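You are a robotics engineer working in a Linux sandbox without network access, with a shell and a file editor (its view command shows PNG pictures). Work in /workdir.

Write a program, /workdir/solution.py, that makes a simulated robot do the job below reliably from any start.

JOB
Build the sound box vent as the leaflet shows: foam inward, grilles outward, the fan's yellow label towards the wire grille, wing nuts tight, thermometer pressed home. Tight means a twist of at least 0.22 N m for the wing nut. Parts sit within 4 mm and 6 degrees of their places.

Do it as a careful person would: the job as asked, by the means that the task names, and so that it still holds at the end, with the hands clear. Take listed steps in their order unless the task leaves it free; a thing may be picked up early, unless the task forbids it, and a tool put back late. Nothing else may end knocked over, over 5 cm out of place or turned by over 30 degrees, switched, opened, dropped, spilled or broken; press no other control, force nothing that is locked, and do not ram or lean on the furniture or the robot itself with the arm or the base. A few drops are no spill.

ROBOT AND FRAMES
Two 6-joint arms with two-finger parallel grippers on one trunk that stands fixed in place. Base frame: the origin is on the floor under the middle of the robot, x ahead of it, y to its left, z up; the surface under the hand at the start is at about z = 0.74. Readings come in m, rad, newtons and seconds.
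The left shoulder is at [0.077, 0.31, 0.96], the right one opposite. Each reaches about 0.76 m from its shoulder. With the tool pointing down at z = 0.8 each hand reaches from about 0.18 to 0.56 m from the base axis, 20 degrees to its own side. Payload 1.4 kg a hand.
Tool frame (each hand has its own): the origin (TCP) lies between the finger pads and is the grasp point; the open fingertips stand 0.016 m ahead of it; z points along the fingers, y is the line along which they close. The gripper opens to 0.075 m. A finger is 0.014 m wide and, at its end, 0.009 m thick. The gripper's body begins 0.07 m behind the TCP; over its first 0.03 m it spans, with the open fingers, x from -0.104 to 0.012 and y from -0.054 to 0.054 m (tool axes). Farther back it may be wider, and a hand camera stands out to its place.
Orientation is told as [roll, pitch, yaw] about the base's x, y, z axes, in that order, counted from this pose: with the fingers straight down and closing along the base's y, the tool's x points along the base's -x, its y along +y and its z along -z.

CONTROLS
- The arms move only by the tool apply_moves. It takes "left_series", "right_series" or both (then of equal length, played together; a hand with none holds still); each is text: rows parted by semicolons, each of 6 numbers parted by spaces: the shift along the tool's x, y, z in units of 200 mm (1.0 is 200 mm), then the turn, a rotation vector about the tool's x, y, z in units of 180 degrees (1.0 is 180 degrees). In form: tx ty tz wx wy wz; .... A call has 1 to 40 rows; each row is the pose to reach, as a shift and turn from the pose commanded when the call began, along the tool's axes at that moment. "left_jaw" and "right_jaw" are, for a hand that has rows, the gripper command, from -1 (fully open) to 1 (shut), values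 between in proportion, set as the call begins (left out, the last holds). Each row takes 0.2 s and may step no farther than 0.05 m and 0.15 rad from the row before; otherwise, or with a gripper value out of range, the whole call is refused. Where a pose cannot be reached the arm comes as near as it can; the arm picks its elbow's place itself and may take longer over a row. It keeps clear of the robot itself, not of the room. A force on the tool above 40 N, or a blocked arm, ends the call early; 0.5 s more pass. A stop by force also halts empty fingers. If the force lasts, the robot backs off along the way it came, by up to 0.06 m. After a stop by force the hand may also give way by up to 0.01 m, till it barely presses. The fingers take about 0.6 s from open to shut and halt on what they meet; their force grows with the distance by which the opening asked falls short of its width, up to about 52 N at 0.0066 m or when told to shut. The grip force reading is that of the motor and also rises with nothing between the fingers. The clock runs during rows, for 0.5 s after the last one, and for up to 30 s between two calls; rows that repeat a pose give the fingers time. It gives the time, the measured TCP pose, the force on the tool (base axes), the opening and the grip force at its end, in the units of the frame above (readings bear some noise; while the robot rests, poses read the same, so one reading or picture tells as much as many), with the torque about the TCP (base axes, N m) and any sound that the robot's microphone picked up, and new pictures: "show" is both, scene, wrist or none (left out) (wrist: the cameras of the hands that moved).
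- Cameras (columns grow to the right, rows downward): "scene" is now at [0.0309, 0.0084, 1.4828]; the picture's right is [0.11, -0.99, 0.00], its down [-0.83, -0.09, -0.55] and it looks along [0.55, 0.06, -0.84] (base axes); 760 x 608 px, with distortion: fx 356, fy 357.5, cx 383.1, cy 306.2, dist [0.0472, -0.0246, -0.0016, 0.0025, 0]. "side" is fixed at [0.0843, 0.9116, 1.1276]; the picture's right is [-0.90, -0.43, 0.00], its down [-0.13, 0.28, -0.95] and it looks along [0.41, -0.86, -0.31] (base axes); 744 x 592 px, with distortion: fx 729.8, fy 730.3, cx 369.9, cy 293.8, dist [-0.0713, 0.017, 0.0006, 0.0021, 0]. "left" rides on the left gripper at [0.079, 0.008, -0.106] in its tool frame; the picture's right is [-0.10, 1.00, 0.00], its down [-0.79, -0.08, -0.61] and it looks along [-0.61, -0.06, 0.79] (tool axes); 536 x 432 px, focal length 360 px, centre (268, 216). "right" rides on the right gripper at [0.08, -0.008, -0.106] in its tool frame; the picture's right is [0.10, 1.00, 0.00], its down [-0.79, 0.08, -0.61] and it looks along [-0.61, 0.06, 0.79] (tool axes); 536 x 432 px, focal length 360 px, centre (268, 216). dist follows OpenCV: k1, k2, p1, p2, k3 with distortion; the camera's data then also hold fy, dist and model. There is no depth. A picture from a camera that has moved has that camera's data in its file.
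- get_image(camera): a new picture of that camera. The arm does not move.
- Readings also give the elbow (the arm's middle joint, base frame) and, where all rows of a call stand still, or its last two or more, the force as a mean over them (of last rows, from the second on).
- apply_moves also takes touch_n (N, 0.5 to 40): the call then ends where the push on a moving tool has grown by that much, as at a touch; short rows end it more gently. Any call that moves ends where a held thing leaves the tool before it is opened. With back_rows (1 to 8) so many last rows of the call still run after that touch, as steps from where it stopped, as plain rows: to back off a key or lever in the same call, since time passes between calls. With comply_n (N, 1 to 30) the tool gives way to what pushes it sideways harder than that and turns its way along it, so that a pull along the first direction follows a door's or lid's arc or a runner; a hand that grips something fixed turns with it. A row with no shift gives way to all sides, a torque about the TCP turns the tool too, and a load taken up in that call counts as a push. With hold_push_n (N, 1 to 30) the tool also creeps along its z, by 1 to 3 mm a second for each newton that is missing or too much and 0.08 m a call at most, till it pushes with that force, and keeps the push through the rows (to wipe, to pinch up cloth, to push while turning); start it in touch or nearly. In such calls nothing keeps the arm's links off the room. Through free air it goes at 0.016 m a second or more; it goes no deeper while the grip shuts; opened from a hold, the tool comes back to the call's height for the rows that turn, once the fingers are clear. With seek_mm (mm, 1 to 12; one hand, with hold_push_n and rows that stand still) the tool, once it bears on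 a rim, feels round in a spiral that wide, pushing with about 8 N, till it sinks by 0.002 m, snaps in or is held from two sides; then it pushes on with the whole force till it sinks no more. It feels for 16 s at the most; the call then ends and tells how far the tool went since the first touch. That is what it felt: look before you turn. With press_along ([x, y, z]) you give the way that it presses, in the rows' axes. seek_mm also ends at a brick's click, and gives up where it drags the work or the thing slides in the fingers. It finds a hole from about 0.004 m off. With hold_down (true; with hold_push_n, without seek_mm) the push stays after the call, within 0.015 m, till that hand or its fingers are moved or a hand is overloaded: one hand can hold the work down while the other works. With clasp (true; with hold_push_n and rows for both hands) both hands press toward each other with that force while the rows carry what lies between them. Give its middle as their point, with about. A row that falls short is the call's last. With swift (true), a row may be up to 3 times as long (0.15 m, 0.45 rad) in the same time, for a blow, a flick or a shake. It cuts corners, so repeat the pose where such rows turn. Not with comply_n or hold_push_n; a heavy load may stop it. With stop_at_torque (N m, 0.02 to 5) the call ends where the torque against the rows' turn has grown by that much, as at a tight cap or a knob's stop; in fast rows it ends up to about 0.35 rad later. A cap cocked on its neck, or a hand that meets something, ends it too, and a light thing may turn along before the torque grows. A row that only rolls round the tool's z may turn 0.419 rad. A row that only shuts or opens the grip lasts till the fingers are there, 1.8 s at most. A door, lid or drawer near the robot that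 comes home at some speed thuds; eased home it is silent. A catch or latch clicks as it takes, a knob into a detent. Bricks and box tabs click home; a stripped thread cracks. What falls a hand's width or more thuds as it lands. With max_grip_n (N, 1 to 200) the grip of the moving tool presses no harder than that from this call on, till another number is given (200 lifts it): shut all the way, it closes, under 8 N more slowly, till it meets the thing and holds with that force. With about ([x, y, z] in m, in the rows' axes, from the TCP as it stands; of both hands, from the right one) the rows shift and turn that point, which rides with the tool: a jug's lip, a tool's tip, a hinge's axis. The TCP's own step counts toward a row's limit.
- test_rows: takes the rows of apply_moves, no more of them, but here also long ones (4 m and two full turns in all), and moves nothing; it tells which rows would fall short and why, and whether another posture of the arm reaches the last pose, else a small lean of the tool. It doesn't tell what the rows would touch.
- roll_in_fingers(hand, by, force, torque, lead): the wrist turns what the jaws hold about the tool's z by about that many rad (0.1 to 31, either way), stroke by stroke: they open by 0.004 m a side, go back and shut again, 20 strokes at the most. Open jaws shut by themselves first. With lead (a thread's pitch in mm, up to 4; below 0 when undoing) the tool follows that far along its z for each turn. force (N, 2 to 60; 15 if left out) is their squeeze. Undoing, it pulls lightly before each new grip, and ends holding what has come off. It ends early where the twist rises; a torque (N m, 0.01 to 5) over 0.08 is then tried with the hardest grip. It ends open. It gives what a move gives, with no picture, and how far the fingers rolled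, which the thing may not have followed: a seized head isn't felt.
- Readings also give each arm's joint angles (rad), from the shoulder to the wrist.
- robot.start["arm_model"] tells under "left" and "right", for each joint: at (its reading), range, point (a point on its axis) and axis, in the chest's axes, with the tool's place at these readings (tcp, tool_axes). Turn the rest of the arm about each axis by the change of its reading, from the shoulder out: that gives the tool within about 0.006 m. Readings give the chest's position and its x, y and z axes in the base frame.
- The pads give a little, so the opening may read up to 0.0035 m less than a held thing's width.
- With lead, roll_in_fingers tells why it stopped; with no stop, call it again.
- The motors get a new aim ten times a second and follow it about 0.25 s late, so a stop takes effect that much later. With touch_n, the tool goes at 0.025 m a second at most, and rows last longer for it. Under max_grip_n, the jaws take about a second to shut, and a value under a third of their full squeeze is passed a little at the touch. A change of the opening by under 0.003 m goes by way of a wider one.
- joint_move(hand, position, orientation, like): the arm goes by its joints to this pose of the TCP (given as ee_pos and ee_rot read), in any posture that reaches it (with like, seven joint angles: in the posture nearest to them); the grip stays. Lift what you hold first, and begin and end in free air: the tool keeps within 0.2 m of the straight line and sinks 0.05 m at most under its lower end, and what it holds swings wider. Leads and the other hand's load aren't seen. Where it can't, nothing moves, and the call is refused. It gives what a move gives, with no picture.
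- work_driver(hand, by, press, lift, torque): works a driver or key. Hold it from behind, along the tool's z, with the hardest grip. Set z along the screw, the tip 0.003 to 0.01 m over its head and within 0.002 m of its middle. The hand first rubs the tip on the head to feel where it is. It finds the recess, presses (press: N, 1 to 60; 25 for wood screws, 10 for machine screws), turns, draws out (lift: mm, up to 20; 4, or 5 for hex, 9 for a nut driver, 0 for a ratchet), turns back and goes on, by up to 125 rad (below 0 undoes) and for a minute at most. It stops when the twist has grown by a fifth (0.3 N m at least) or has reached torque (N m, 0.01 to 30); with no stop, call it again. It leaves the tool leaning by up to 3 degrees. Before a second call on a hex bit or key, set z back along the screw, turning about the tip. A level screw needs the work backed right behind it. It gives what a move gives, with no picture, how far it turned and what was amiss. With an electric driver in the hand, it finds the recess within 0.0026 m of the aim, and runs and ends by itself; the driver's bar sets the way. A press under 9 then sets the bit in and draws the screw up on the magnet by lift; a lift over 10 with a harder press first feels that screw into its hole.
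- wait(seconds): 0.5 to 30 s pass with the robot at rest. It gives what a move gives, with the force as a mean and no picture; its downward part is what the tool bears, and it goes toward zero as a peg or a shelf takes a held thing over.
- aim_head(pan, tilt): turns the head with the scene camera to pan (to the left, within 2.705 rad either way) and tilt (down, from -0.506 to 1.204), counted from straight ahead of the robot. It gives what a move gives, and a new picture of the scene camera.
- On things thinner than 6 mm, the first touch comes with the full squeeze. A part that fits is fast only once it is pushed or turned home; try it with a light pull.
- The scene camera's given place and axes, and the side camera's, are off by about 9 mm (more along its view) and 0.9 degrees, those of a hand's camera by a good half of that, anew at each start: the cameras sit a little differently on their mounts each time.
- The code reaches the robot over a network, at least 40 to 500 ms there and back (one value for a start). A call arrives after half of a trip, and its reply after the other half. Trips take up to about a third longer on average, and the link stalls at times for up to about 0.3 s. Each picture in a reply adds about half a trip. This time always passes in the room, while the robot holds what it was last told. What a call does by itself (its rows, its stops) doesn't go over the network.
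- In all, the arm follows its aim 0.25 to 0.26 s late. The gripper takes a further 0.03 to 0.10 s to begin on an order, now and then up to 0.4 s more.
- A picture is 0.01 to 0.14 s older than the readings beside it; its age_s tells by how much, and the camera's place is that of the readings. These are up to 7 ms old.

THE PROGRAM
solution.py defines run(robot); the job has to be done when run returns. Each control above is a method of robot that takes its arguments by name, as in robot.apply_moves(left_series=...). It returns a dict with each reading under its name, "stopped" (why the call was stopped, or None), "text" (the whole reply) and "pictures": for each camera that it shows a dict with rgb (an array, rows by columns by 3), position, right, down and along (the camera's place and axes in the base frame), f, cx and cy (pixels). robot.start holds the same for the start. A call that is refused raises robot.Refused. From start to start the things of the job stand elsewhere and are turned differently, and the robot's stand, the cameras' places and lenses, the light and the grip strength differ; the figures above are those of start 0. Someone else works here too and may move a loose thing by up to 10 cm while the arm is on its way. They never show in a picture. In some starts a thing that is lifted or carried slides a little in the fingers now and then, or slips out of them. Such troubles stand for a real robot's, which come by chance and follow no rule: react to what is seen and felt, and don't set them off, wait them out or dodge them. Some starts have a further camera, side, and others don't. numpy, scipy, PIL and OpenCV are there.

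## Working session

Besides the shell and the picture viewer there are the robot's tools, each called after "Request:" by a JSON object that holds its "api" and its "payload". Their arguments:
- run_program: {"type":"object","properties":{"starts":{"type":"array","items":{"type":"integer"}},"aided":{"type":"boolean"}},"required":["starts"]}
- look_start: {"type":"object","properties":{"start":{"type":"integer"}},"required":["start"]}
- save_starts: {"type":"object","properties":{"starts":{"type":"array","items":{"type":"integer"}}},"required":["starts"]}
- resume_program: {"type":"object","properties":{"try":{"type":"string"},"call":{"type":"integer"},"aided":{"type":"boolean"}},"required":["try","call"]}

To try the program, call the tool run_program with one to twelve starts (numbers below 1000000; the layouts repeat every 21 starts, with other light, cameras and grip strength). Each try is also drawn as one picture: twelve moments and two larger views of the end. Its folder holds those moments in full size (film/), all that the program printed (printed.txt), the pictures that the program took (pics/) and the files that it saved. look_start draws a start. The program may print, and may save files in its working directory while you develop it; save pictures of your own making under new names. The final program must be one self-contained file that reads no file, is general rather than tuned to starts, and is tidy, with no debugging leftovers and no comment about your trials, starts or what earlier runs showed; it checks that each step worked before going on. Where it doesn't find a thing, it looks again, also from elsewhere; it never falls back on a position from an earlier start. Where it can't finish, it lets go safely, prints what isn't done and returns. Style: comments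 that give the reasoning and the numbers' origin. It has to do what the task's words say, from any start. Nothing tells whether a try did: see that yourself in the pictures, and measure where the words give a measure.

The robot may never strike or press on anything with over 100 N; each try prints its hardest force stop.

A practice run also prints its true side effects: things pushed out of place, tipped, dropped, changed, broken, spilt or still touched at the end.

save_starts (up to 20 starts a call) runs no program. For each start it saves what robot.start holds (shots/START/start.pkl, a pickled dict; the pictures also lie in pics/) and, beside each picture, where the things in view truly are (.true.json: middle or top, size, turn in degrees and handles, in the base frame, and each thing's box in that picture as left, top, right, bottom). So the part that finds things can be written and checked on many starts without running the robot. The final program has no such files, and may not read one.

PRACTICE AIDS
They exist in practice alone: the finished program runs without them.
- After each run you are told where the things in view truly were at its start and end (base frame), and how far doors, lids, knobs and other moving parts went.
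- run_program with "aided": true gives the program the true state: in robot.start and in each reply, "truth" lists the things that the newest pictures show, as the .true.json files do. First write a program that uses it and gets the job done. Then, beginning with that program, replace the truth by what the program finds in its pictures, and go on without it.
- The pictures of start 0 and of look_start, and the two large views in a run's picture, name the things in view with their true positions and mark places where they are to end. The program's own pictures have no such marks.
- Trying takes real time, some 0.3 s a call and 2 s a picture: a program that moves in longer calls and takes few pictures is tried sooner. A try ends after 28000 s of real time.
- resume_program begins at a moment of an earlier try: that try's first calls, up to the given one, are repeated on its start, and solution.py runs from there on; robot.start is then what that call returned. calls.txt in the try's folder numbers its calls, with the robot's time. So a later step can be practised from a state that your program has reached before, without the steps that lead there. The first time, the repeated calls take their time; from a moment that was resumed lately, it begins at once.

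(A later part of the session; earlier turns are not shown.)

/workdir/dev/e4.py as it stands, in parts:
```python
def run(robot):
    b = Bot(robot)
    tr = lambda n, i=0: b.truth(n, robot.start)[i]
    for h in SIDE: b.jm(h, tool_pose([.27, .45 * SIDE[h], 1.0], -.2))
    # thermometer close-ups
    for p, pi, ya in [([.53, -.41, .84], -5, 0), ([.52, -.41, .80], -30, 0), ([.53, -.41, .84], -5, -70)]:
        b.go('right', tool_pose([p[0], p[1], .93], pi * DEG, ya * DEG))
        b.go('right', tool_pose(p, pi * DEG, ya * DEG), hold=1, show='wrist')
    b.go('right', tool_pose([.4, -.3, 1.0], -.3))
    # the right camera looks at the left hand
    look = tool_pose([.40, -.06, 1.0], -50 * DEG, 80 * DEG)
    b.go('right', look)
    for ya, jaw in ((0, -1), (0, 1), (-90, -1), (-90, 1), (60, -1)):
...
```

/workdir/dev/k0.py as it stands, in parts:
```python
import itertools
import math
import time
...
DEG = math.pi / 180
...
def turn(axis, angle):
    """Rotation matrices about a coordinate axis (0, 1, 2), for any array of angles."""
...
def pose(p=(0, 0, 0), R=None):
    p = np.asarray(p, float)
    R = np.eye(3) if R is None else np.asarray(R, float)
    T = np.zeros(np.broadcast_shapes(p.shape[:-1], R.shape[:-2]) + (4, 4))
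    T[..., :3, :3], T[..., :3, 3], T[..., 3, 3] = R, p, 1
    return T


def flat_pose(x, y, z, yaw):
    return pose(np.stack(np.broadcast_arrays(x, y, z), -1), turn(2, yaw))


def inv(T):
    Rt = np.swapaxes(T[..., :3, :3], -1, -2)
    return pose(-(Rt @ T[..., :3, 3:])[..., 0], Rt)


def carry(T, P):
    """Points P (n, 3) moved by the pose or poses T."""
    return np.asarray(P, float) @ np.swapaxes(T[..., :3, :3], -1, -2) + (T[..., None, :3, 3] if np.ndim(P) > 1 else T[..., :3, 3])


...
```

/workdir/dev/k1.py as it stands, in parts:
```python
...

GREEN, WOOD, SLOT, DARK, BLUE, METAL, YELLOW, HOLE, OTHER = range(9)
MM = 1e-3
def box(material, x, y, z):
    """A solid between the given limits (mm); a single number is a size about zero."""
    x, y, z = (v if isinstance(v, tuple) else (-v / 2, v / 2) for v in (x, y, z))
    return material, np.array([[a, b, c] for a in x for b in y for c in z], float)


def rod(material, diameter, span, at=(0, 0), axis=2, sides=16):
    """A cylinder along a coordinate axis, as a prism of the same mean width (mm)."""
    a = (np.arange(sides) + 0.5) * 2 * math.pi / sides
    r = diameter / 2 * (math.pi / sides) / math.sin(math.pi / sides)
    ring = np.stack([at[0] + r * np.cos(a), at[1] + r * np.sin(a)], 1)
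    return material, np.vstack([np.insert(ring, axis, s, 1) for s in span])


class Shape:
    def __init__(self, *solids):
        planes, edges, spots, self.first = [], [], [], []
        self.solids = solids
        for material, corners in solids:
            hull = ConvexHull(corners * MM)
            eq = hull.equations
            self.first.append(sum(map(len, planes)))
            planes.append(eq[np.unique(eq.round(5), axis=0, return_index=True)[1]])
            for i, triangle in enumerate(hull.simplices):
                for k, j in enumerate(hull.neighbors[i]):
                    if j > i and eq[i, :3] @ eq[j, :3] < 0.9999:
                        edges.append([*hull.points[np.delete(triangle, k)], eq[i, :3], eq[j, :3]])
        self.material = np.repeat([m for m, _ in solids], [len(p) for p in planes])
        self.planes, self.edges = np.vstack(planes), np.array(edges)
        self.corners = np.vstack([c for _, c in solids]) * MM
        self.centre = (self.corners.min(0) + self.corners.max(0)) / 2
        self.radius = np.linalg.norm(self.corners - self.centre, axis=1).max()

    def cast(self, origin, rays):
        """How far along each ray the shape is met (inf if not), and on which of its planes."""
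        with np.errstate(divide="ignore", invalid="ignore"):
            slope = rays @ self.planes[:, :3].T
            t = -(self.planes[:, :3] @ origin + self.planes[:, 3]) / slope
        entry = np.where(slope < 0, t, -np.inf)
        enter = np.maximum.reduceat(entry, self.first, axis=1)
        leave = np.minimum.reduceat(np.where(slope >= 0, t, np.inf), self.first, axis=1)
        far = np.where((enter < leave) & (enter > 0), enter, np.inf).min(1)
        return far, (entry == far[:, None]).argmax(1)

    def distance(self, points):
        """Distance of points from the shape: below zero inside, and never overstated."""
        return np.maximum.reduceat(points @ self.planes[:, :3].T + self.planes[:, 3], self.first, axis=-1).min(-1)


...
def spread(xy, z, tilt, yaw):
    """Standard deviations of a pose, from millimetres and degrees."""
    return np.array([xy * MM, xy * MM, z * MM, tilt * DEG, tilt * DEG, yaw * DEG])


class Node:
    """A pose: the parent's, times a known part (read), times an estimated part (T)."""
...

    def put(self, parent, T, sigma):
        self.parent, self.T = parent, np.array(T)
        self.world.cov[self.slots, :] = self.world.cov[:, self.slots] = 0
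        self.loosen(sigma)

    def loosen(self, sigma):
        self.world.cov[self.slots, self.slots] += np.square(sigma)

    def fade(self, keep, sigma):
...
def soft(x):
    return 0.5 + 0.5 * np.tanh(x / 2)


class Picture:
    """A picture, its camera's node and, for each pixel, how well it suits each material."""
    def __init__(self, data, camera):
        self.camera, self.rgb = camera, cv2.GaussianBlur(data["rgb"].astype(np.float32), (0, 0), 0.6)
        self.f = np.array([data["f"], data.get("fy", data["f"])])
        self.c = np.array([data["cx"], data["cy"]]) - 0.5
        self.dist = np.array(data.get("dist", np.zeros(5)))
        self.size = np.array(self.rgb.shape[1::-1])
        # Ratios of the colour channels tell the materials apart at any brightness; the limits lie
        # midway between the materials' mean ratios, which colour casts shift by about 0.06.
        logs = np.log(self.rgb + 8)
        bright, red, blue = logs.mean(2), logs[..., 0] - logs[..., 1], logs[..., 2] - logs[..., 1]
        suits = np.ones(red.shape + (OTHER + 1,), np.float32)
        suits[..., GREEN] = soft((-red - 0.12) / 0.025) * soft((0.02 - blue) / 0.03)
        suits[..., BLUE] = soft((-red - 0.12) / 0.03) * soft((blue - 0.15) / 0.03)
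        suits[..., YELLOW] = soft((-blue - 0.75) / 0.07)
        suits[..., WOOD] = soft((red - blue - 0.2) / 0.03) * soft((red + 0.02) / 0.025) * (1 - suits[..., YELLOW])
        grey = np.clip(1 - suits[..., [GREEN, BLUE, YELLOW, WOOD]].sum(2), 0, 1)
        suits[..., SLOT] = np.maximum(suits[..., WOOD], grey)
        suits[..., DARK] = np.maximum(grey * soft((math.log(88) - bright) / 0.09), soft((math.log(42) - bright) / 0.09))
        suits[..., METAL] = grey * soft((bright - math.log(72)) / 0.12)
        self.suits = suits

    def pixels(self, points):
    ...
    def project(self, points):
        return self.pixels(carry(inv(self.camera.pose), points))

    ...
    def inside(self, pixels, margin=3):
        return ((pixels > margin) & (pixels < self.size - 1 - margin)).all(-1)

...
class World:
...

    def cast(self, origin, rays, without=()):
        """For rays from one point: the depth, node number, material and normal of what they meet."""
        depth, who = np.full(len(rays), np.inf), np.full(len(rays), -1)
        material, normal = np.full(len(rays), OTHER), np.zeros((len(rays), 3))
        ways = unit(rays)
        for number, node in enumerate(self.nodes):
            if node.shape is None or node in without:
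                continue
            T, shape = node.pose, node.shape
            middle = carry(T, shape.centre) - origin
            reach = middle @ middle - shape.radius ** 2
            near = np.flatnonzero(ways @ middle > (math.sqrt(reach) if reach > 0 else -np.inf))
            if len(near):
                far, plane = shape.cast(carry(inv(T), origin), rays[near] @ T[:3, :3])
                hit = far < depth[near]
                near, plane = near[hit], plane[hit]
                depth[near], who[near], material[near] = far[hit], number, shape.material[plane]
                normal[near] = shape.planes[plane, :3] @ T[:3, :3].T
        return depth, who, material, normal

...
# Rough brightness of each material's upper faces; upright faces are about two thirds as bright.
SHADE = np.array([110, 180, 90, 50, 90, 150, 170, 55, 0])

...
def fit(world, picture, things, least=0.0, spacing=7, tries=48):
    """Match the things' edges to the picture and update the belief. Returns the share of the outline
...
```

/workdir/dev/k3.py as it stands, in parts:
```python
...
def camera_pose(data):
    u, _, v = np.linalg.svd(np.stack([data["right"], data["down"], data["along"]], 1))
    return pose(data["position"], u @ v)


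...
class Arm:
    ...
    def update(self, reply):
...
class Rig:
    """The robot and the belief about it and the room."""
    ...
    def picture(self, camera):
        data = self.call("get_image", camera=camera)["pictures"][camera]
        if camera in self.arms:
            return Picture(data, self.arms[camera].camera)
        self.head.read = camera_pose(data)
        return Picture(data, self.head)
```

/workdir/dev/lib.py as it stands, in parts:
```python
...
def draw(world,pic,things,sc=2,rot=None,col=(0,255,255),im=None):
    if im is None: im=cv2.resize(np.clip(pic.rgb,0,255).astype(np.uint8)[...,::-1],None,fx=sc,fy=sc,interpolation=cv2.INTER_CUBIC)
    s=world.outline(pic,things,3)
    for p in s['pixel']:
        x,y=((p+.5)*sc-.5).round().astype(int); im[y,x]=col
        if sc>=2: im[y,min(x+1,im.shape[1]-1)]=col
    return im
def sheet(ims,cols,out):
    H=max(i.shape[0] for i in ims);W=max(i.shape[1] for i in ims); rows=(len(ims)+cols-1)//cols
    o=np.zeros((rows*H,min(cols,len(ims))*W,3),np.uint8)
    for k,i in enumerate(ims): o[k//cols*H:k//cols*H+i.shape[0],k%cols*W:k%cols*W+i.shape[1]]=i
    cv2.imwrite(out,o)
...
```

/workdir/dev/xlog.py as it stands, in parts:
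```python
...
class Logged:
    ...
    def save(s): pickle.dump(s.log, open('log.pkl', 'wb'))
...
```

View /workdir/tmp/a.png

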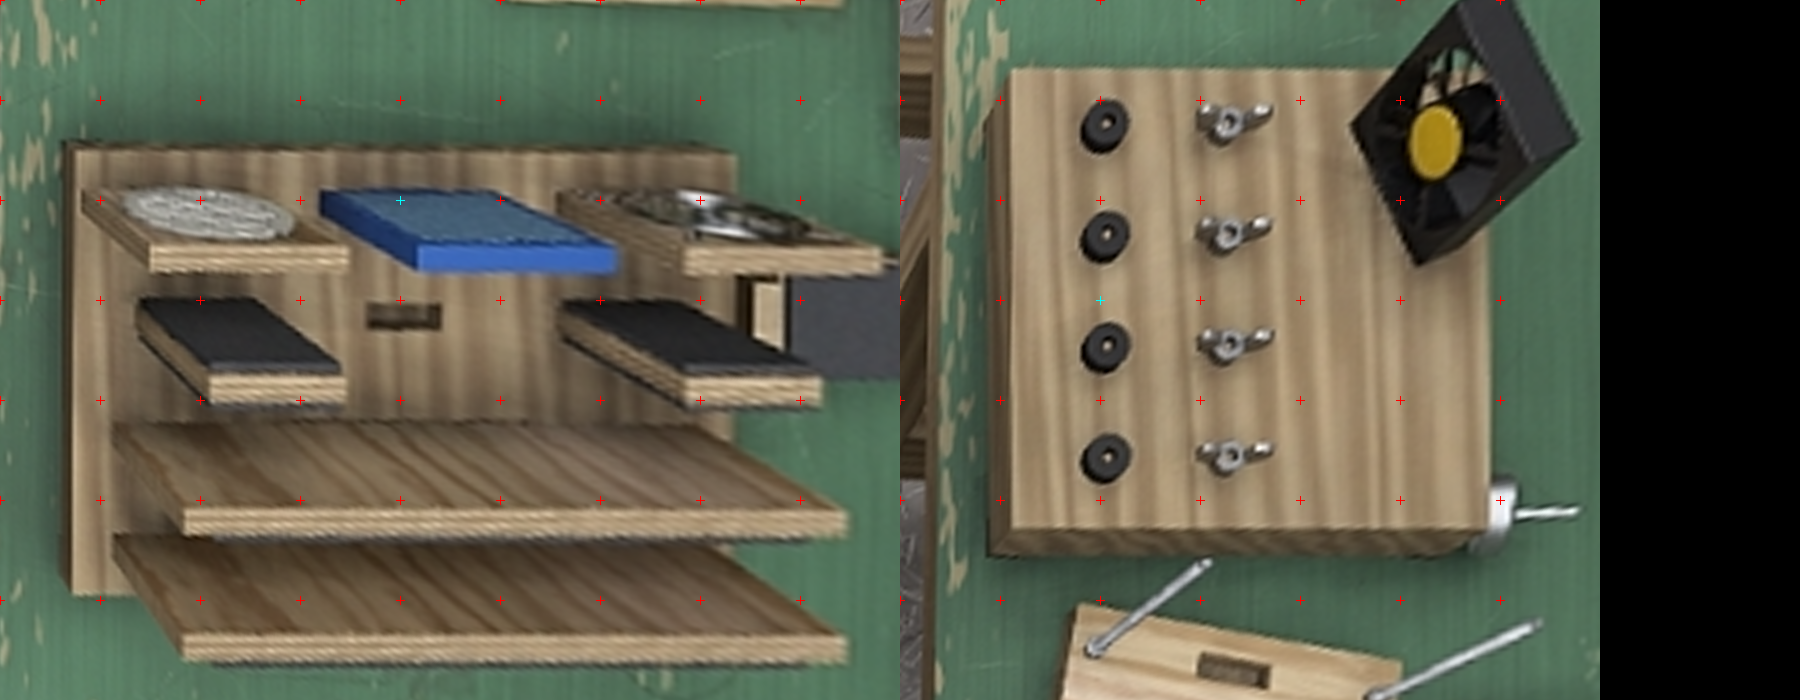

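```bash
cd /workdir && python - <<'E'
s=open('dev/k1.py').read()
s=s.replace("GREEN, WOOD, SLOT, DARK, BLUE, METAL, YELLOW, HOLE, OTHER = range(9)","GREEN, WOOD, SLOT, DARK, BLUE, METAL, YELLOW, HOLE, PAPER, CHROME, OTHER = range(11)")
s=s.replace("SHADE = np.array([110, 180, 90, 50, 90, 150, 170, 55, 0])","SHADE = np.array([110, 180, 90, 50, 90, 0, 170, 55, 230, 0, 0])")
s=s.replace('''        self.suits = suits
''','''        suits[..., PAPER] = grey * soft((bright - math.log(150)) / 0.08)
        suits[..., CHROME] = np.maximum(grey, 0.35)
        self.suits = suits
''')
s=s.replace('''        planes, edges, spots, self.first = [], [], [], []
''','''        planes, edges, faces, self.first = [], [], [], []
''')
s=s.replace('''            for i, triangle in enumerate(hull.simplices):
''','''            for i, triangle in enumerate(hull.simplices):
                faces.append([*hull.points[triangle], eq[i, :3], [material] * 3])
''')
s=s.replace('''        self.radius = np.linalg.norm(self.corners - self.centre, axis=1).max()
''','''        self.radius = np.linalg.norm(self.corners - self.centre, axis=1).max()
        self.faces = np.array(faces)

    @functools.cached_property
    def spots(self):
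        """Points strewn evenly over the outside: place, normal, material, and the area each stands for."""
        f, n = self.faces, np.arange(520) + 0.5
        area = np.cumsum(np.linalg.norm(np.cross(f[:, 1] - f[:, 0], f[:, 2] - f[:, 0]), axis=1)) / 2
        f = f[np.searchsorted(area, n / len(n) * area[-1])]
        u, v = np.sqrt(n * 0.7548777 % 1)[:, None], (n * 0.5698403 % 1)[:, None]
        points = f[:, 0] + u * (f[:, 1] - f[:, 0] + v * (f[:, 2] - f[:, 1]))
        out = self.distance(points + 1e-5 * f[:, 3]) > 0
        return points[out], f[out, 3], f[out, 4, 0].astype(int), area[-1] / len(n)

    def moved(self, T):
        return [(material, carry(T, corners * MM) / MM) for material, corners in self.solids]
''')
s+='''

def backdrop(world, picture, thing, poses):
    """Depth, and the log-likelihood of each pixel without the thing, where it may show at these poses."""
    middle = carry(inv(picture.camera.pose), carry(poses, thing.shape.centre))
    reach = thing.shape.radius * picture.f[0] / np.maximum(middle[:, 2:], 0.08) * 1.5
    low = np.clip((picture.pixels(middle) - reach).min(0), 0, picture.size - 4).astype(int)
    high = np.clip((picture.pixels(middle) + reach).max(0), low + 3, picture.size).astype(int)
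    step = int(max(1, math.sqrt(np.prod(high - low) / 15000)))
    grid = np.stack(np.meshgrid(*(np.arange(a, b, step) + (step - 1) / 2 for a, b in zip(low, high))), -1)
    hidden = [node for node in world.nodes if thing in node.line]
    depth, _, material, _ = world.cast(picture.camera.pose[:3, 3], picture.rays(grid.reshape(-1, 2)), hidden)
    depth, material = (np.kron(v.reshape(grid.shape[:2]), np.ones((step, step), int))[:high[1] - low[1], :high[0] - low[0]]
                       for v in (depth, material))
    window = np.s_[low[1]:high[1], low[0]:high[0]]
    maps = np.zeros((2,) + picture.rgb.shape[:2], np.float32)
    suit = np.take_along_axis(picture.suits[window], material[..., None], 2)[..., 0]
    maps[0][window], maps[1][window] = depth, np.log(0.1 + np.where(material == OTHER, 0.45, suit))
    return maps


def likeness(picture, shape, poses, maps, thin=1):
    """For each pose: how much better the picture is explained with the shape there (summed over its
    pixels), how many pixels of it should show, and the share of them that suit their material."""
    points, normals, material, area = shape.spots
    points, normals, material = points[::thin].astype(np.float32), normals[::thin].astype(np.float32), material[::thin]
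    result = []
    for first in range(0, len(poses), 2000):
        T = (inv(picture.camera.pose) @ poses[first:first + 2000]).astype(np.float32)
        X = carry(T, points)
        facing = -(carry(inv(T), np.zeros(3)) @ -normals.T + (points * normals).sum(1))
        which, spot = np.nonzero((facing > 0) & (X[..., 2] > 0.03))
        X, facing = X[which, spot], facing[which, spot]
        pixel = picture.pixels(X)
        x, y = np.clip(np.rint(pixel), 0, picture.size - 1).astype(int).T
        size = thin * area * facing * picture.f[0] ** 2 / X[:, 2] ** 3
        size *= picture.inside(pixel, 0) & (X[:, 2] < maps[0, y, x] + 0.006)
        suit = picture.suits[y, x, material[spot]]
        gain = np.where(np.isin(material[spot], (OTHER, HOLE)), 0, np.log(0.1 + suit) - maps[1, y, x])
        result.append([np.bincount(which, v * size, len(T)) for v in (gain, 1, suit)])
    gain, size, suited = np.hstack(result)
    return gain, size, suited / np.maximum(size, 1)


def hunt(world, picture, thing, poses, sigma, keep=3, parts=None, parent=None):
    """Find a thing among many guessed poses: rank them by colour, then match the best by their edges.
    The belief is updated with the best match; its merit is returned (above zero: it is there)."""
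    maps = backdrop(world, picture, thing, poses)
    gain = likeness(picture, thing.shape, poses, maps, 3 if len(poses) > 3000 else 1)[0]
    marks = carry(poses, thing.shape.centre + 0.6 * thing.shape.radius * np.eye(3))
    start, best = world.save(), None
    for _ in range(keep):
        k = gain.argmax()
        if not np.isfinite(gain[k]):
            break
        gain[np.linalg.norm(marks - marks[k], axis=2).max(1) < 0.25 * thing.shape.radius + 0.006] = -np.inf
        T = poses[k]
        for scale in (1.2, 0.6):
            d = world.random.normal(size=(120, 3)) * sigma[[0, 1, 5]] * np.linspace(0, scale, 120)[:, None]
            near = pose(T[:3, 3] + d * [1, 1, 0], turn(2, d[:, 2]) @ T[:3, :3])
            T = near[likeness(picture, thing.shape, near, maps)[0].argmax()]
        thing.put(parent, inv(parent.pose) @ T if parent else T, sigma, level=True)
        share = fit(world, picture, [thing], tries=16)
        colour, size, _ = likeness(picture, thing.shape, thing.pose[None], maps)
        merit = (colour[0] / math.sqrt(max(size[0], 30)) + 0.25 * (share - 0.3) * math.sqrt(size[0]) * 4) / 4
        if best is None or merit > best[0]:
            best = merit, world.save(), share, colour[0], size[0]
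        world.restore(start)
    world.restore(best[1])
    world.note = best[2:]  # DEV
    return best[0]
'''
s=s.replace('''    def put(self, parent, T, sigma):
        self.parent, self.T = parent, np.array(T)
        self.world.cov[self.slots, :] = self.world.cov[:, self.slots] = 0
        self.loosen(sigma)

    def loosen(self, sigma):
        self.world.cov[self.slots, self.slots] += np.square(sigma)
''','''    def put(self, parent, T, sigma, level=False):
        self.parent, self.T = parent, np.array(T)
        self.world.cov[self.slots, :] = self.world.cov[:, self.slots] = 0
        self.loosen(sigma, level)

    def loosen(self, sigma, level=False):
        """Add doubt, along the node's own axes or (level) along the base's."""
        R = np.kron(np.eye(2), self.pose[:3, :3].T if level else np.eye(3)) * sigma
        self.world.cov[np.ix_(self.slots, self.slots)] += R @ R.T
''')
s=s.replace('''    def cast(self, origin, rays, without=()):''','''    def save(self):
        return self.cov.copy(), [(node.parent, node.T) for node in self.nodes]

    def restore(self, saved):
        self.cov = saved[0].copy()
        for node, (parent, T) in zip(self.nodes, saved[1]):
            node.parent, node.T = parent, T

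    def cast(self, origin, rays, without=()):''')
open('dev/k1.py','w').write(s)
s=open('dev/k0.py').read()
s=s.replace('import itertools\n','import functools\nimport itertools\n')
open('dev/k0.py','w').write(s)
E
cat > dev/k2.py <<'E'


# ---------------------------------------------------------------------------------------------
# The kit, measured from pictures (mm). A panel's origin is the middle of its shoulder, with x along it,
# z up and its marked side (grille, foam or label) towards +y; so a seated panel's origin lies on its board.

TABLE_Z = 0.74
TALL, TAB = 87, 9
STUDS = [(x, y) for x in (-138, 138) for y in (-73, 73)]
STUD_TOP = 116


def slot(x, y, long, wide, across=False):
    a, b = (wide, long) if across else (long, wide)
    return box(SLOT, (x - a / 2, x + a / 2), (y - b / 2, y + b / 2), (-1, 0.02))


def panel(material, length, tab, *faces):
    return Shape(box(material, length, 12, (0, TALL)), box(material, tab, 12, (-TAB, 0)), *faces)


def wing(side):
    outline = [(5, 3), (5, 10), (11, 18), (16.5, 18), (18.5, 14), (17, 9), (9, 3)]
    return METAL, np.array([[side * x, y, z] for x, z in outline for y in (-2.5, 2.5)], float)


# Where the leaflet puts each panel on the floor: x, y (mm) and the way its marked side faces (degrees of yaw).
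SEATS = {"baffle": [(-52, 14, 90), (-2, -14, 90), (48, 14, 90)], "fan": [(98, 0, -90)], "filter": [(-100, 0, 90)],
         "louvre": [(-140, 0, 90)], "grille": [(140, 0, -90)], "wall": [(0, 56, 180), (0, -56, 0)]}
# How the kit comes on its rack and its tray.
RACKED = {"filter": [(0, 0, 0)], "louvre": [(-118, 0, 180)], "grille": [(118, 0, 180)],
          "wall": [(0, 115, 0), (0, 170, 0)]}
RACK_BAFFLES = [(x, 57, 0) for x in (-105, 0, 105)]
ON_TRAY = {kind: [(x, y, 0) for y in (82.5, 27.5, -27.5, -82.5)] for kind, x in (("buffer", -75), ("nut", -15))}
PROBE_HOLE = (71, 0)

SHAPES = {
    "floor": Shape(box(WOOD, 320, 170, (-18, 0)), slot(98, 0, 82, 27.3, True),
                   *[slot(x, y, 121.3, 13.8) for x, y, _ in SEATS["wall"]],
                   *[slot(x, y, 37.6, 13.6, True) for kind in ("baffle", "filter", "louvre", "grille") for x, y, _ in SEATS[kind]],
                   *[rod(METAL, 5.7, (0, STUD_TOP), at, sides=8) for at in STUDS]),
    "lid": Shape(box(WOOD, 320, 170, (0, 9)), box(WOOD, (-50, 34), 19, (9, 31)),
                 *[rod(HOLE, 9, (8, 9.02), at, sides=8) for at in STUDS], rod(HOLE, 4.5, (8, 9.02), PROBE_HOLE, sides=8)),
    "rack": Shape(box(WOOD, 332, (-25, 197), (-18, 0)), *[slot(x, y, 37.6, 13.6) for x, y, _ in RACK_BAFFLES]),
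    "tray": Shape(box(WOOD, 240, 230, (-38, 0))),
    "baffle": panel(WOOD, 60, 36, box(DARK, 60, (6, 10.5), (2, 85)), box(DARK, 60, (-10.5, -6), (2, 85))),
    "filter": panel(BLUE, 88, 36),
    "louvre": panel(WOOD, 88, 36, rod(METAL, 77, (6, 9), (0, 43.5), 1), rod(OTHER, 68, (-6.02, -5), (0, 43.5), 1)),
    "grille": panel(WOOD, 88, 36, rod(OTHER, 76, (6, 9), (0, 43.5), 1), rod(OTHER, 68, (-6.02, -5), (0, 43.5), 1)),
    "wall": panel(WOOD, 292, 120, box(DARK, 250, (6, 10), (2, 85))),
    "fan": Shape(box(DARK, 80, 25, (-TAB, 80 - TAB)), rod(YELLOW, 32, (11, 12.52), (0, 40 - TAB), 1)),
    "buffer": Shape(rod(DARK, 22, (0, 9))),
    "nut": Shape(rod(METAL, 15, (0, 9), sides=12), wing(1), wing(-1)),
    "thermometer": Shape(rod(CHROME, 37, (0, 12)), rod(PAPER, 35, (11, 12.02)), rod(CHROME, 4, (-30, 0), sides=8)),
    "leaflet": Shape((PAPER, np.array([[x + d, y, z] for x, z in ((0, 0), (135, 270)) for y in (-207, 207) for d in (0, 4)], float))),
}
# The height of each thing's origin when it stands on the table (mm).
STANDS = dict(floor=18, lid=0, rack=18, tray=38, buffer=0, nut=0, leaflet=0, fan=TAB, baffle=TAB, filter=TAB,
              louvre=TAB, grille=TAB, wall=TAB)


def place(x, y, yaw=0, z=0):
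    return flat_pose(x * MM, y * MM, z * MM, yaw * DEG)
E
cat > dev/k4.py <<'E'


# ---------------------------------------------------------------------------------------------
# Finding the things.

def sweep(attitudes, spots, yaws):
    """Every attitude (a pose at the table's origin), at every spot (x, y), turned by every yaw."""
    turned = (pose(R=turn(2, np.asarray(yaws, float)))[:, None] @ np.array(attitudes)).reshape(-1, 4, 4)
    return (pose(np.insert(np.asarray(spots, float), 2, 0, axis=1))[:, None] @ turned).reshape(-1, 4, 4)


def patch(middle, radius, step):
    line = np.arange(-round(radius / step), round(radius / step) + 1) * step
    grid = np.stack(np.meshgrid(line, line), -1).reshape(-1, 2)
    return grid[np.linalg.norm(grid, axis=1) <= radius + 1e-6] + middle[:2]


def resting(shape, R, level):
    """The pose with attitude R at which a shape's lowest corner lies at the given level."""
    return pose([0, 0, level - (shape.corners @ R.T)[:, 2].min()], R)


def attitudes(kind, level=TABLE_Z):
    """The ways in which a thing can rest on a flat surface."""
    ways = [0]
    if kind == "thermometer":
        ways = [0, 90, 180, 58]
    elif kind in SEATS:
        ways = [0, 90] if kind in ("baffle", "filter") else [0, 90, -90]
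    return [resting(SHAPES[kind], turn(0, a * DEG), level) for a in ways]


class Room:
    def __init__(self, rig):
        self.rig, self.world, self.things = rig, rig.world, {}

    def add(self, kind, parent=None, T=None, sigma=None):
        thing = Node(self.world, kind, parent, pose([0, 0, -5]) if T is None else T, sigma, SHAPES[kind])
        self.things.setdefault(kind, []).append(thing)
        return thing

    def on_level(self, picture, pixels, z):
        origin, rays = picture.camera.pose[:3, 3], picture.rays(np.asarray(pixels, float))
        return (origin + rays * (z - origin[2]) / np.minimum(rays[:, 2:], -1e-3))[:, :2]

    def find_table(self, picture):
        green = cv2.morphologyEx((picture.suits[..., GREEN] > 0.6).astype(np.uint8), cv2.MORPH_OPEN, np.ones((3, 3)))
        _, labels, stats, _ = cv2.connectedComponentsWithStats(cv2.dilate(green, np.ones((25, 25))))
        pixels = np.argwhere((labels == 1 + stats[1:, cv2.CC_STAT_AREA].argmax()) & (green > 0))[::3, ::-1]
        self.outline = cv2.boxPoints(cv2.minAreaRect(self.on_level(picture, pixels, TABLE_Z).astype(np.float32)))
        corners = np.array([[x, y, z] for x, y in self.outline / MM for z in (-30, 0)], float)
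        self.table = Node(self.world, "table", None, pose([0, 0, TABLE_Z]), None, Shape((GREEN, corners)))

    def spots(self, step):
        grid = patch(self.outline.mean(0), 0.8, step)
        return grid[self.table.shape.distance(np.insert(grid, 2, -0.015, axis=1)) < -0.01]

    def odd_spots(self, picture, materials, z, step, without=None):
        """Spots at height z under pixels of these materials that nothing known accounts for."""
        mask = picture.suits[..., materials].max(-1) > 0.5
        pixels = np.argwhere(cv2.morphologyEx(mask.astype(np.uint8), cv2.MORPH_OPEN, np.ones((2, 2))))[:, ::-1]
        spots = np.unique(np.round(self.on_level(picture, pixels, z) / step), axis=0) * step
        spots = spots[self.table.shape.distance(np.insert(spots, 2, -0.015, axis=1)) < 0]
        points = np.insert(spots, 2, z, axis=1)
        pixels = picture.project(points)
        known = self.world.cast(picture.camera.pose[:3, 3], picture.rays(pixels), [without])[2]
        return spots[picture.suit(pixels, known) < 0.5]

    def survey(self, picture):
        world, yaws = self.world, np.arange(0, 360, 5) * DEG
        self.find_table(picture)
        board = spread(8, 0.3, 0.05, 2)
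        # The rack is found together with the panels that come in it, around the blue filter.
        rack = self.add("rack")
        rack.shape = Shape(*rack.shape.solids, *[solid for kind, places in RACKED.items() for at in places
                                                 for solid in SHAPES[kind].moved(place(*at))])
        m = hunt(world, picture, rack, sweep(attitudes("rack"), self.odd_spots(picture, [BLUE], TABLE_Z + 0.06, 0.012), yaws), board)
        say('rack', m, world.note)
        rack.shape = SHAPES["rack"]
        for kind, places in RACKED.items():
            for at in places:
                self.add(kind, rack, place(*at), SEATED)
        for kind in ("leaflet", "floor", "lid", "tray"):
            thing = self.add(kind)
            spots = self.odd_spots(picture, [WOOD, PAPER], TABLE_Z + STANDS[kind] * MM, 0.02)
            m = hunt(world, picture, thing, sweep(attitudes(kind), spots, np.arange(0, 360, 10) * DEG), board, keep=8)
            say(kind, m, world.note)


SEATED = spread(0.4, 0.2, 0.7, 0.6)
E
cat >> dev/lib.py <<'E'
class Fake:
    def __init__(s,log): s.start=log[0][2]
def say(*a): print(*[round(float(x),2) if isinstance(x,(float,np.floating)) else np.round(x,2) if isinstance(x,tuple) else x for x in a])
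E
cat > tmp/c9.py <<'E'
exec(open('/workdir/dev/lib.py').read())
ims=[]
for st in sys.argv[1:]:
    L=pickle.load(open(f'runs/008_start{st}/log.pkl','rb')); rig=Rig(Fake(L)); room=Room(rig)
    o=[o for n,k,o in L if n=='aim_head'][0]
    for a in rig.arms.values(): a.update(o)
    rig.head.read=camera_pose(o['pictures']['scene']); pic=Picture(o['pictures']['scene'],rig.head)
    t=time.time(); print('==',st); room.survey(pic); print('time',time.time()-t)
    im=draw(rig.world,pic,[t for v in room.things.values() for t in v]); ims.append(im[300:960,200:1400][::1,::1])
sheet([cv2.resize(i,None,fx=.66,fy=.66,interpolation=cv2.INTER_AREA) for i in ims],2,'tmp/a.png')
E
export OMP_NUM_THREADS=1 OPENBLAS_NUM_THREADS=1; python tmp/c9.py 42 44 50 51
```

```text
== 42
rack 82.9 [    0.36 48480.77 22512.1 ]
leaflet 44.56 [    0.65 18711.41 21619.94]
floor 79.76 [    0.85 29020.7  12685.95]
lid 59.52 [    0.71 17829.48  7801.22]
tray 63.42 [    0.63 22446.18 10398.02]
time 9.86749529838562
== 44
rack 73.35 [    0.31 39335.48 18069.49]
leaflet 38.71 [    0.58 16202.66 19394.06]
floor 73.44 [    0.84 24553.61 10593.12]
lid 45.83 [    0.3  16546.97  8127.67]
tray 32.3 [    0.41 10975.63  8453.09]
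time 9.402398586273193
== 50
rack 47.78 [    0.21 21309.93 11332.33]
leaflet 39.02 [    0.83 10889.35 13211.38]
floor 34.94 [    0.4  10992.33  6960.79]
lid 21.97 [   0.16 8173.3  6775.36]
tray 11.93 [   0.29 3550.61 5413.32]
time 7.278839349746704
== 51
rack 85.49 [    0.34 52418.67 24363.03]
leaflet 45.64 [    0.65 19720.59 23114.92]
floor 79.92 [    0.82 29783.2  13129.68]
lid 47.31 [    0.23 22491.01 12949.04]
tray 34.9 [    0.36 12647.52  8937.28]
time 6.6941728591918945
```

View /workdir/tmp/a.png

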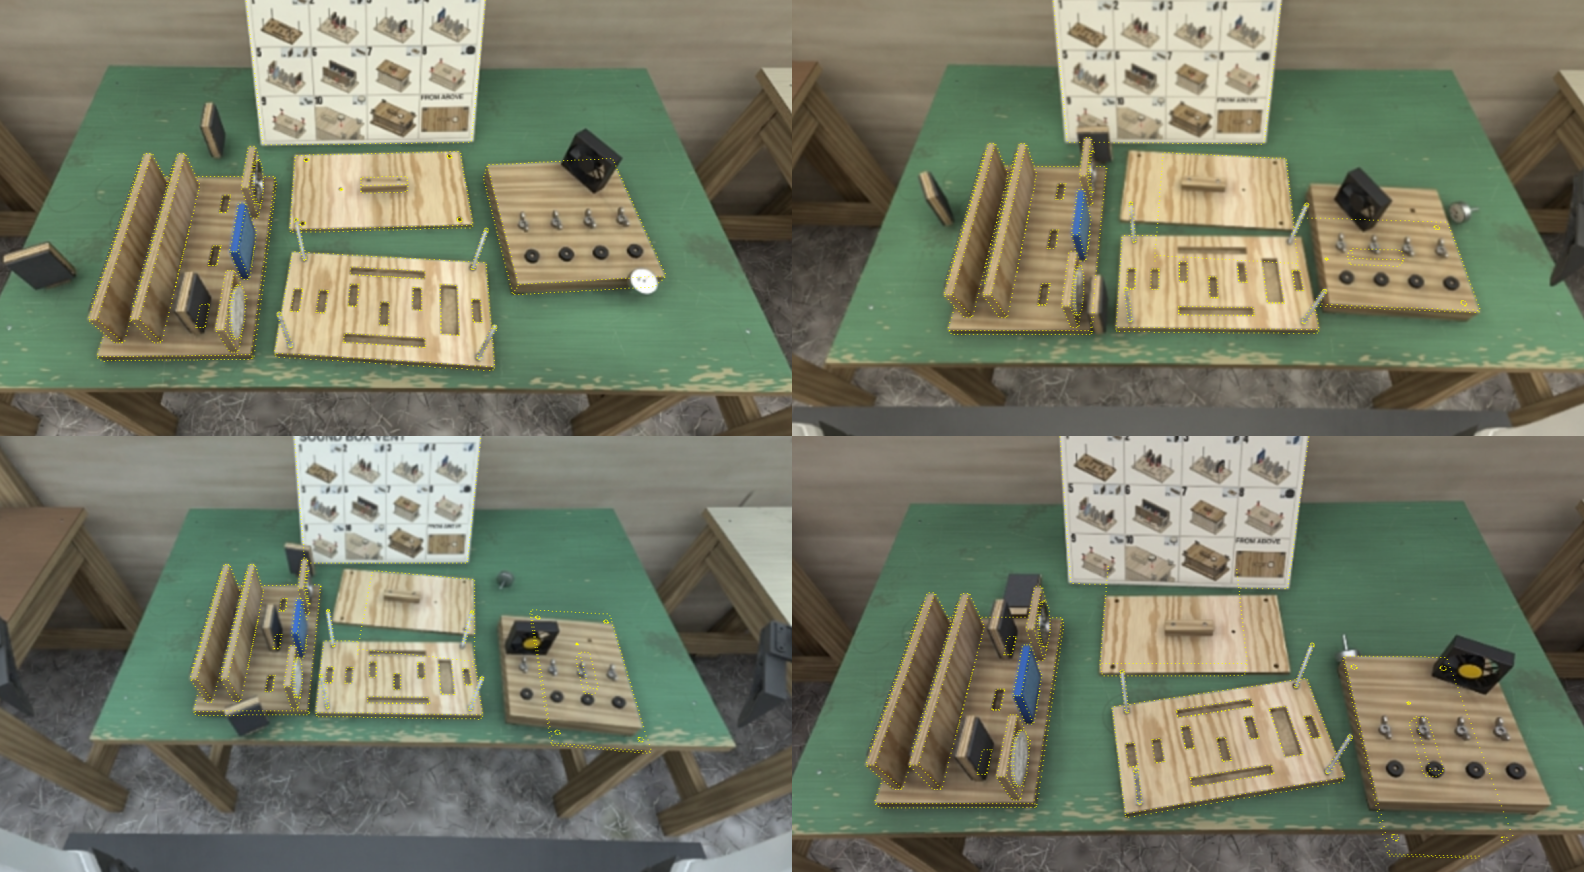

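```bash
cd /workdir && python - <<'E'
s=open('dev/k1.py').read()
s=s.replace("merit = (colour[0] / math.sqrt(max(size[0], 30)) + 0.25 * (share - 0.3) * math.sqrt(size[0]) * 4) / 4","merit = (colour[0] + 4 * (share - 0.25) * size[0]) / (size[0] + 0.3 * fullest)")
s=s.replace('''    gain = likeness(picture, thing.shape, poses, maps, 3 if len(poses) > 3000 else 1)[0]
''','''    gain, size, _ = likeness(picture, thing.shape, poses, maps, 3 if len(poses) > 3000 else 1)
    fullest = max(size[gain.argmax()], 30)
''')
s=s.replace("keep=3, parts=None, parent=None","keep=3, parent=None")
open('dev/k1.py','w').write(s)
s=open('dev/k4.py').read()
a=s.index('    def survey(')
s=s[:a]+'''    def find_board(self, picture, kind, spots, contents, keep=4):
        """Find a board together with the things that come on it."""
        board = self.add(kind)
        board.shape = Shape(*board.shape.solids, *[solid for name, places in contents.items() for at in places
                                                   for solid in SHAPES[name].moved(place(*at))])
        poses = sweep(attitudes(kind), spots, np.arange(0, 360, 7.5) * DEG)
        merit = hunt(self.world, picture, board, poses, spread(8, 0.3, 0.05, 2.5), keep)
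        say(kind, merit, self.world.note)
        board.shape = SHAPES[kind]
        for name, places in contents.items():
            for at in places:
                self.add(name, board, place(*at), SEATED if kind == "rack" else spread(1.5, 0.1, 0.1, 2))
        return merit

    def find_loose(self, picture, thing, spots, step):
        """Find a thing that stands or lies on the table or a board, somewhere over these spots."""
        ways = attitudes(thing.name)
        period = {"baffle": 180}.get(thing.name, 360)
        poses = np.vstack([sweep([way], spots, np.arange(0, period if k == 0 else 360, 15) * DEG) for k, way in enumerate(ways)])
        middle = carry(poses, thing.shape.centre)
        poses[:, :2, 3] -= middle[:, :2] - poses[:, :2, 3]
        poses[:, 2, 3] += self.ground(poses[:, :2, 3], thing) - TABLE_Z
        merit = hunt(self.world, picture, thing, poses, spread(step * 600, 0.3, 0.3, 8), keep=5)
        say(thing.name, merit, self.world.note)
        return merit

    def ground(self, spots, without=None):
        """The height of the table or the board at each spot."""
        level = np.full(len(spots), TABLE_Z)
        for kind in ("rack", "tray", "floor", "lid"):
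            for board in self.things.get(kind, []):
                if board is not without:
                    corners = board.shape.corners[:8]
                    local = carry(inv(board.pose), np.insert(spots, 2, 0, axis=1))[:, :2]
                    over = ((local > corners.min(0)[:2]) & (local < corners.max(0)[:2])).all(1)
                    level = np.where(over, np.maximum(level, board.pose[2, 3] + corners[:, 2].max()), level)
        return level

    def survey(self, picture):
        world = self.world
        self.find_table(picture)
        self.find_board(picture, "rack", self.odd_spots(picture, [BLUE], TABLE_Z + 0.06, 0.012), RACKED)
        self.find_board(picture, "leaflet", self.odd_spots(picture, [PAPER], TABLE_Z, 0.025), {})
        for kind, contents in (("tray", ON_TRAY), ("floor", {}), ("lid", {})):
            spots = self.odd_spots(picture, [WOOD], TABLE_Z + STANDS[kind] * MM, 0.015)
            self.find_board(picture, kind, spots, contents, keep=10)
        self.find_loose(picture, self.add("fan"), self.odd_spots(picture, [DARK], TABLE_Z + 0.06, 0.012), 0.012)
        for _ in range(3):
            self.find_loose(picture, self.add("baffle"), self.odd_spots(picture, [DARK], TABLE_Z + 0.045, 0.008), 0.008)
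        self.find_loose(picture, self.add("thermometer"), self.odd_spots(picture, [METAL, DARK], TABLE_Z + 0.02, 0.006), 0.006)


SEATED = spread(0.4, 0.2, 0.7, 0.6)
'''
open('dev/k4.py','w').write(s)
E
export OMP_NUM_THREADS=1 OPENBLAS_NUM_THREADS=1; python tmp/c9.py 42 44 50 51
```

```text
== 42
rack 1.98 [    0.35 48433.63 22513.93]
leaflet 1.92 [    0.66 18652.27 21612.13]
tray 2.32 [    0.52 22741.81 10614.49]
floor 3.61 [    0.85 29001.51 12667.43]
lid 3.15 [    0.7  17820.45  7796.59]
fan 2.13 [   0.7  1226.96 1274.71]
baffle 1.51 [   0.4  1855.59 1374.77]
baffle 1.6 [  0.5  705.96 634.93]
baffle -0.18 [  0.09 153.4  449.22]
thermometer 2.1 [  0.42 649.97 314.78]
time 16.91286325454712
== 44
rack 1.88 [    0.31 39344.68 18073.74]
leaflet 1.69 [    0.58 16540.86 19376.73]
tray 2.36 [    0.47 22896.38 10591.25]
floor 3.58 [    0.84 24569.7  10565.82]
lid 3.05 [    0.67 16122.02  6956.76]
fan 1.6 [   0.61  743.73 1211.22]
baffle 1.39 [  0.34 785.21 560.39]
baffle 1.31 [  0.39 695.64 614.04]
baffle 0.91 [  0.33 580.24 662.29]
thermometer 0.9 [  0.08 673.86 361.28]
time 18.95638942718506
== 50
rack 1.31 [    0.21 21235.06 11330.3 ]
leaflet 2.45 [    0.84 10887.89 13207.  ]
tray 1.95 [    0.46 13693.1   7797.98]
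floor 1.65 [    0.39 10930.04  6941.61]
lid 1.61 [   0.38 7068.28 4496.49]
fan 2.1 [   0.58 1282.04  888.7 ]
baffle 0.94 [  0.34 694.64 727.08]
baffle 0.84 [  0.22 361.21 312.14]
baffle 0.64 [  0.35 219.69 493.21]
thermometer 1.21 [  0.23 426.39 254.35]
time 15.43016004562378
== 51
rack 1.92 [    0.34 52514.51 24360.89]
leaflet 1.86 [    0.64 19024.93 23127.36]
tray 2.69 [    0.57 32074.12 14545.93]
floor 3.53 [    0.83 29777.33 13127.06]
lid 3.12 [    0.71 18837.05  8422.1 ]
fan 2.32 [   0.74 1718.43 1709.03]
baffle 1.49 [   0.36 1222.7   777.93]
baffle 1.12 [   0.51  557.42 1202.48]
baffle 1.16 [  0.5  419.42 862.19]
thermometer 0.96 [  0.16 709.11 438.53]
time 14.305169343948364
```

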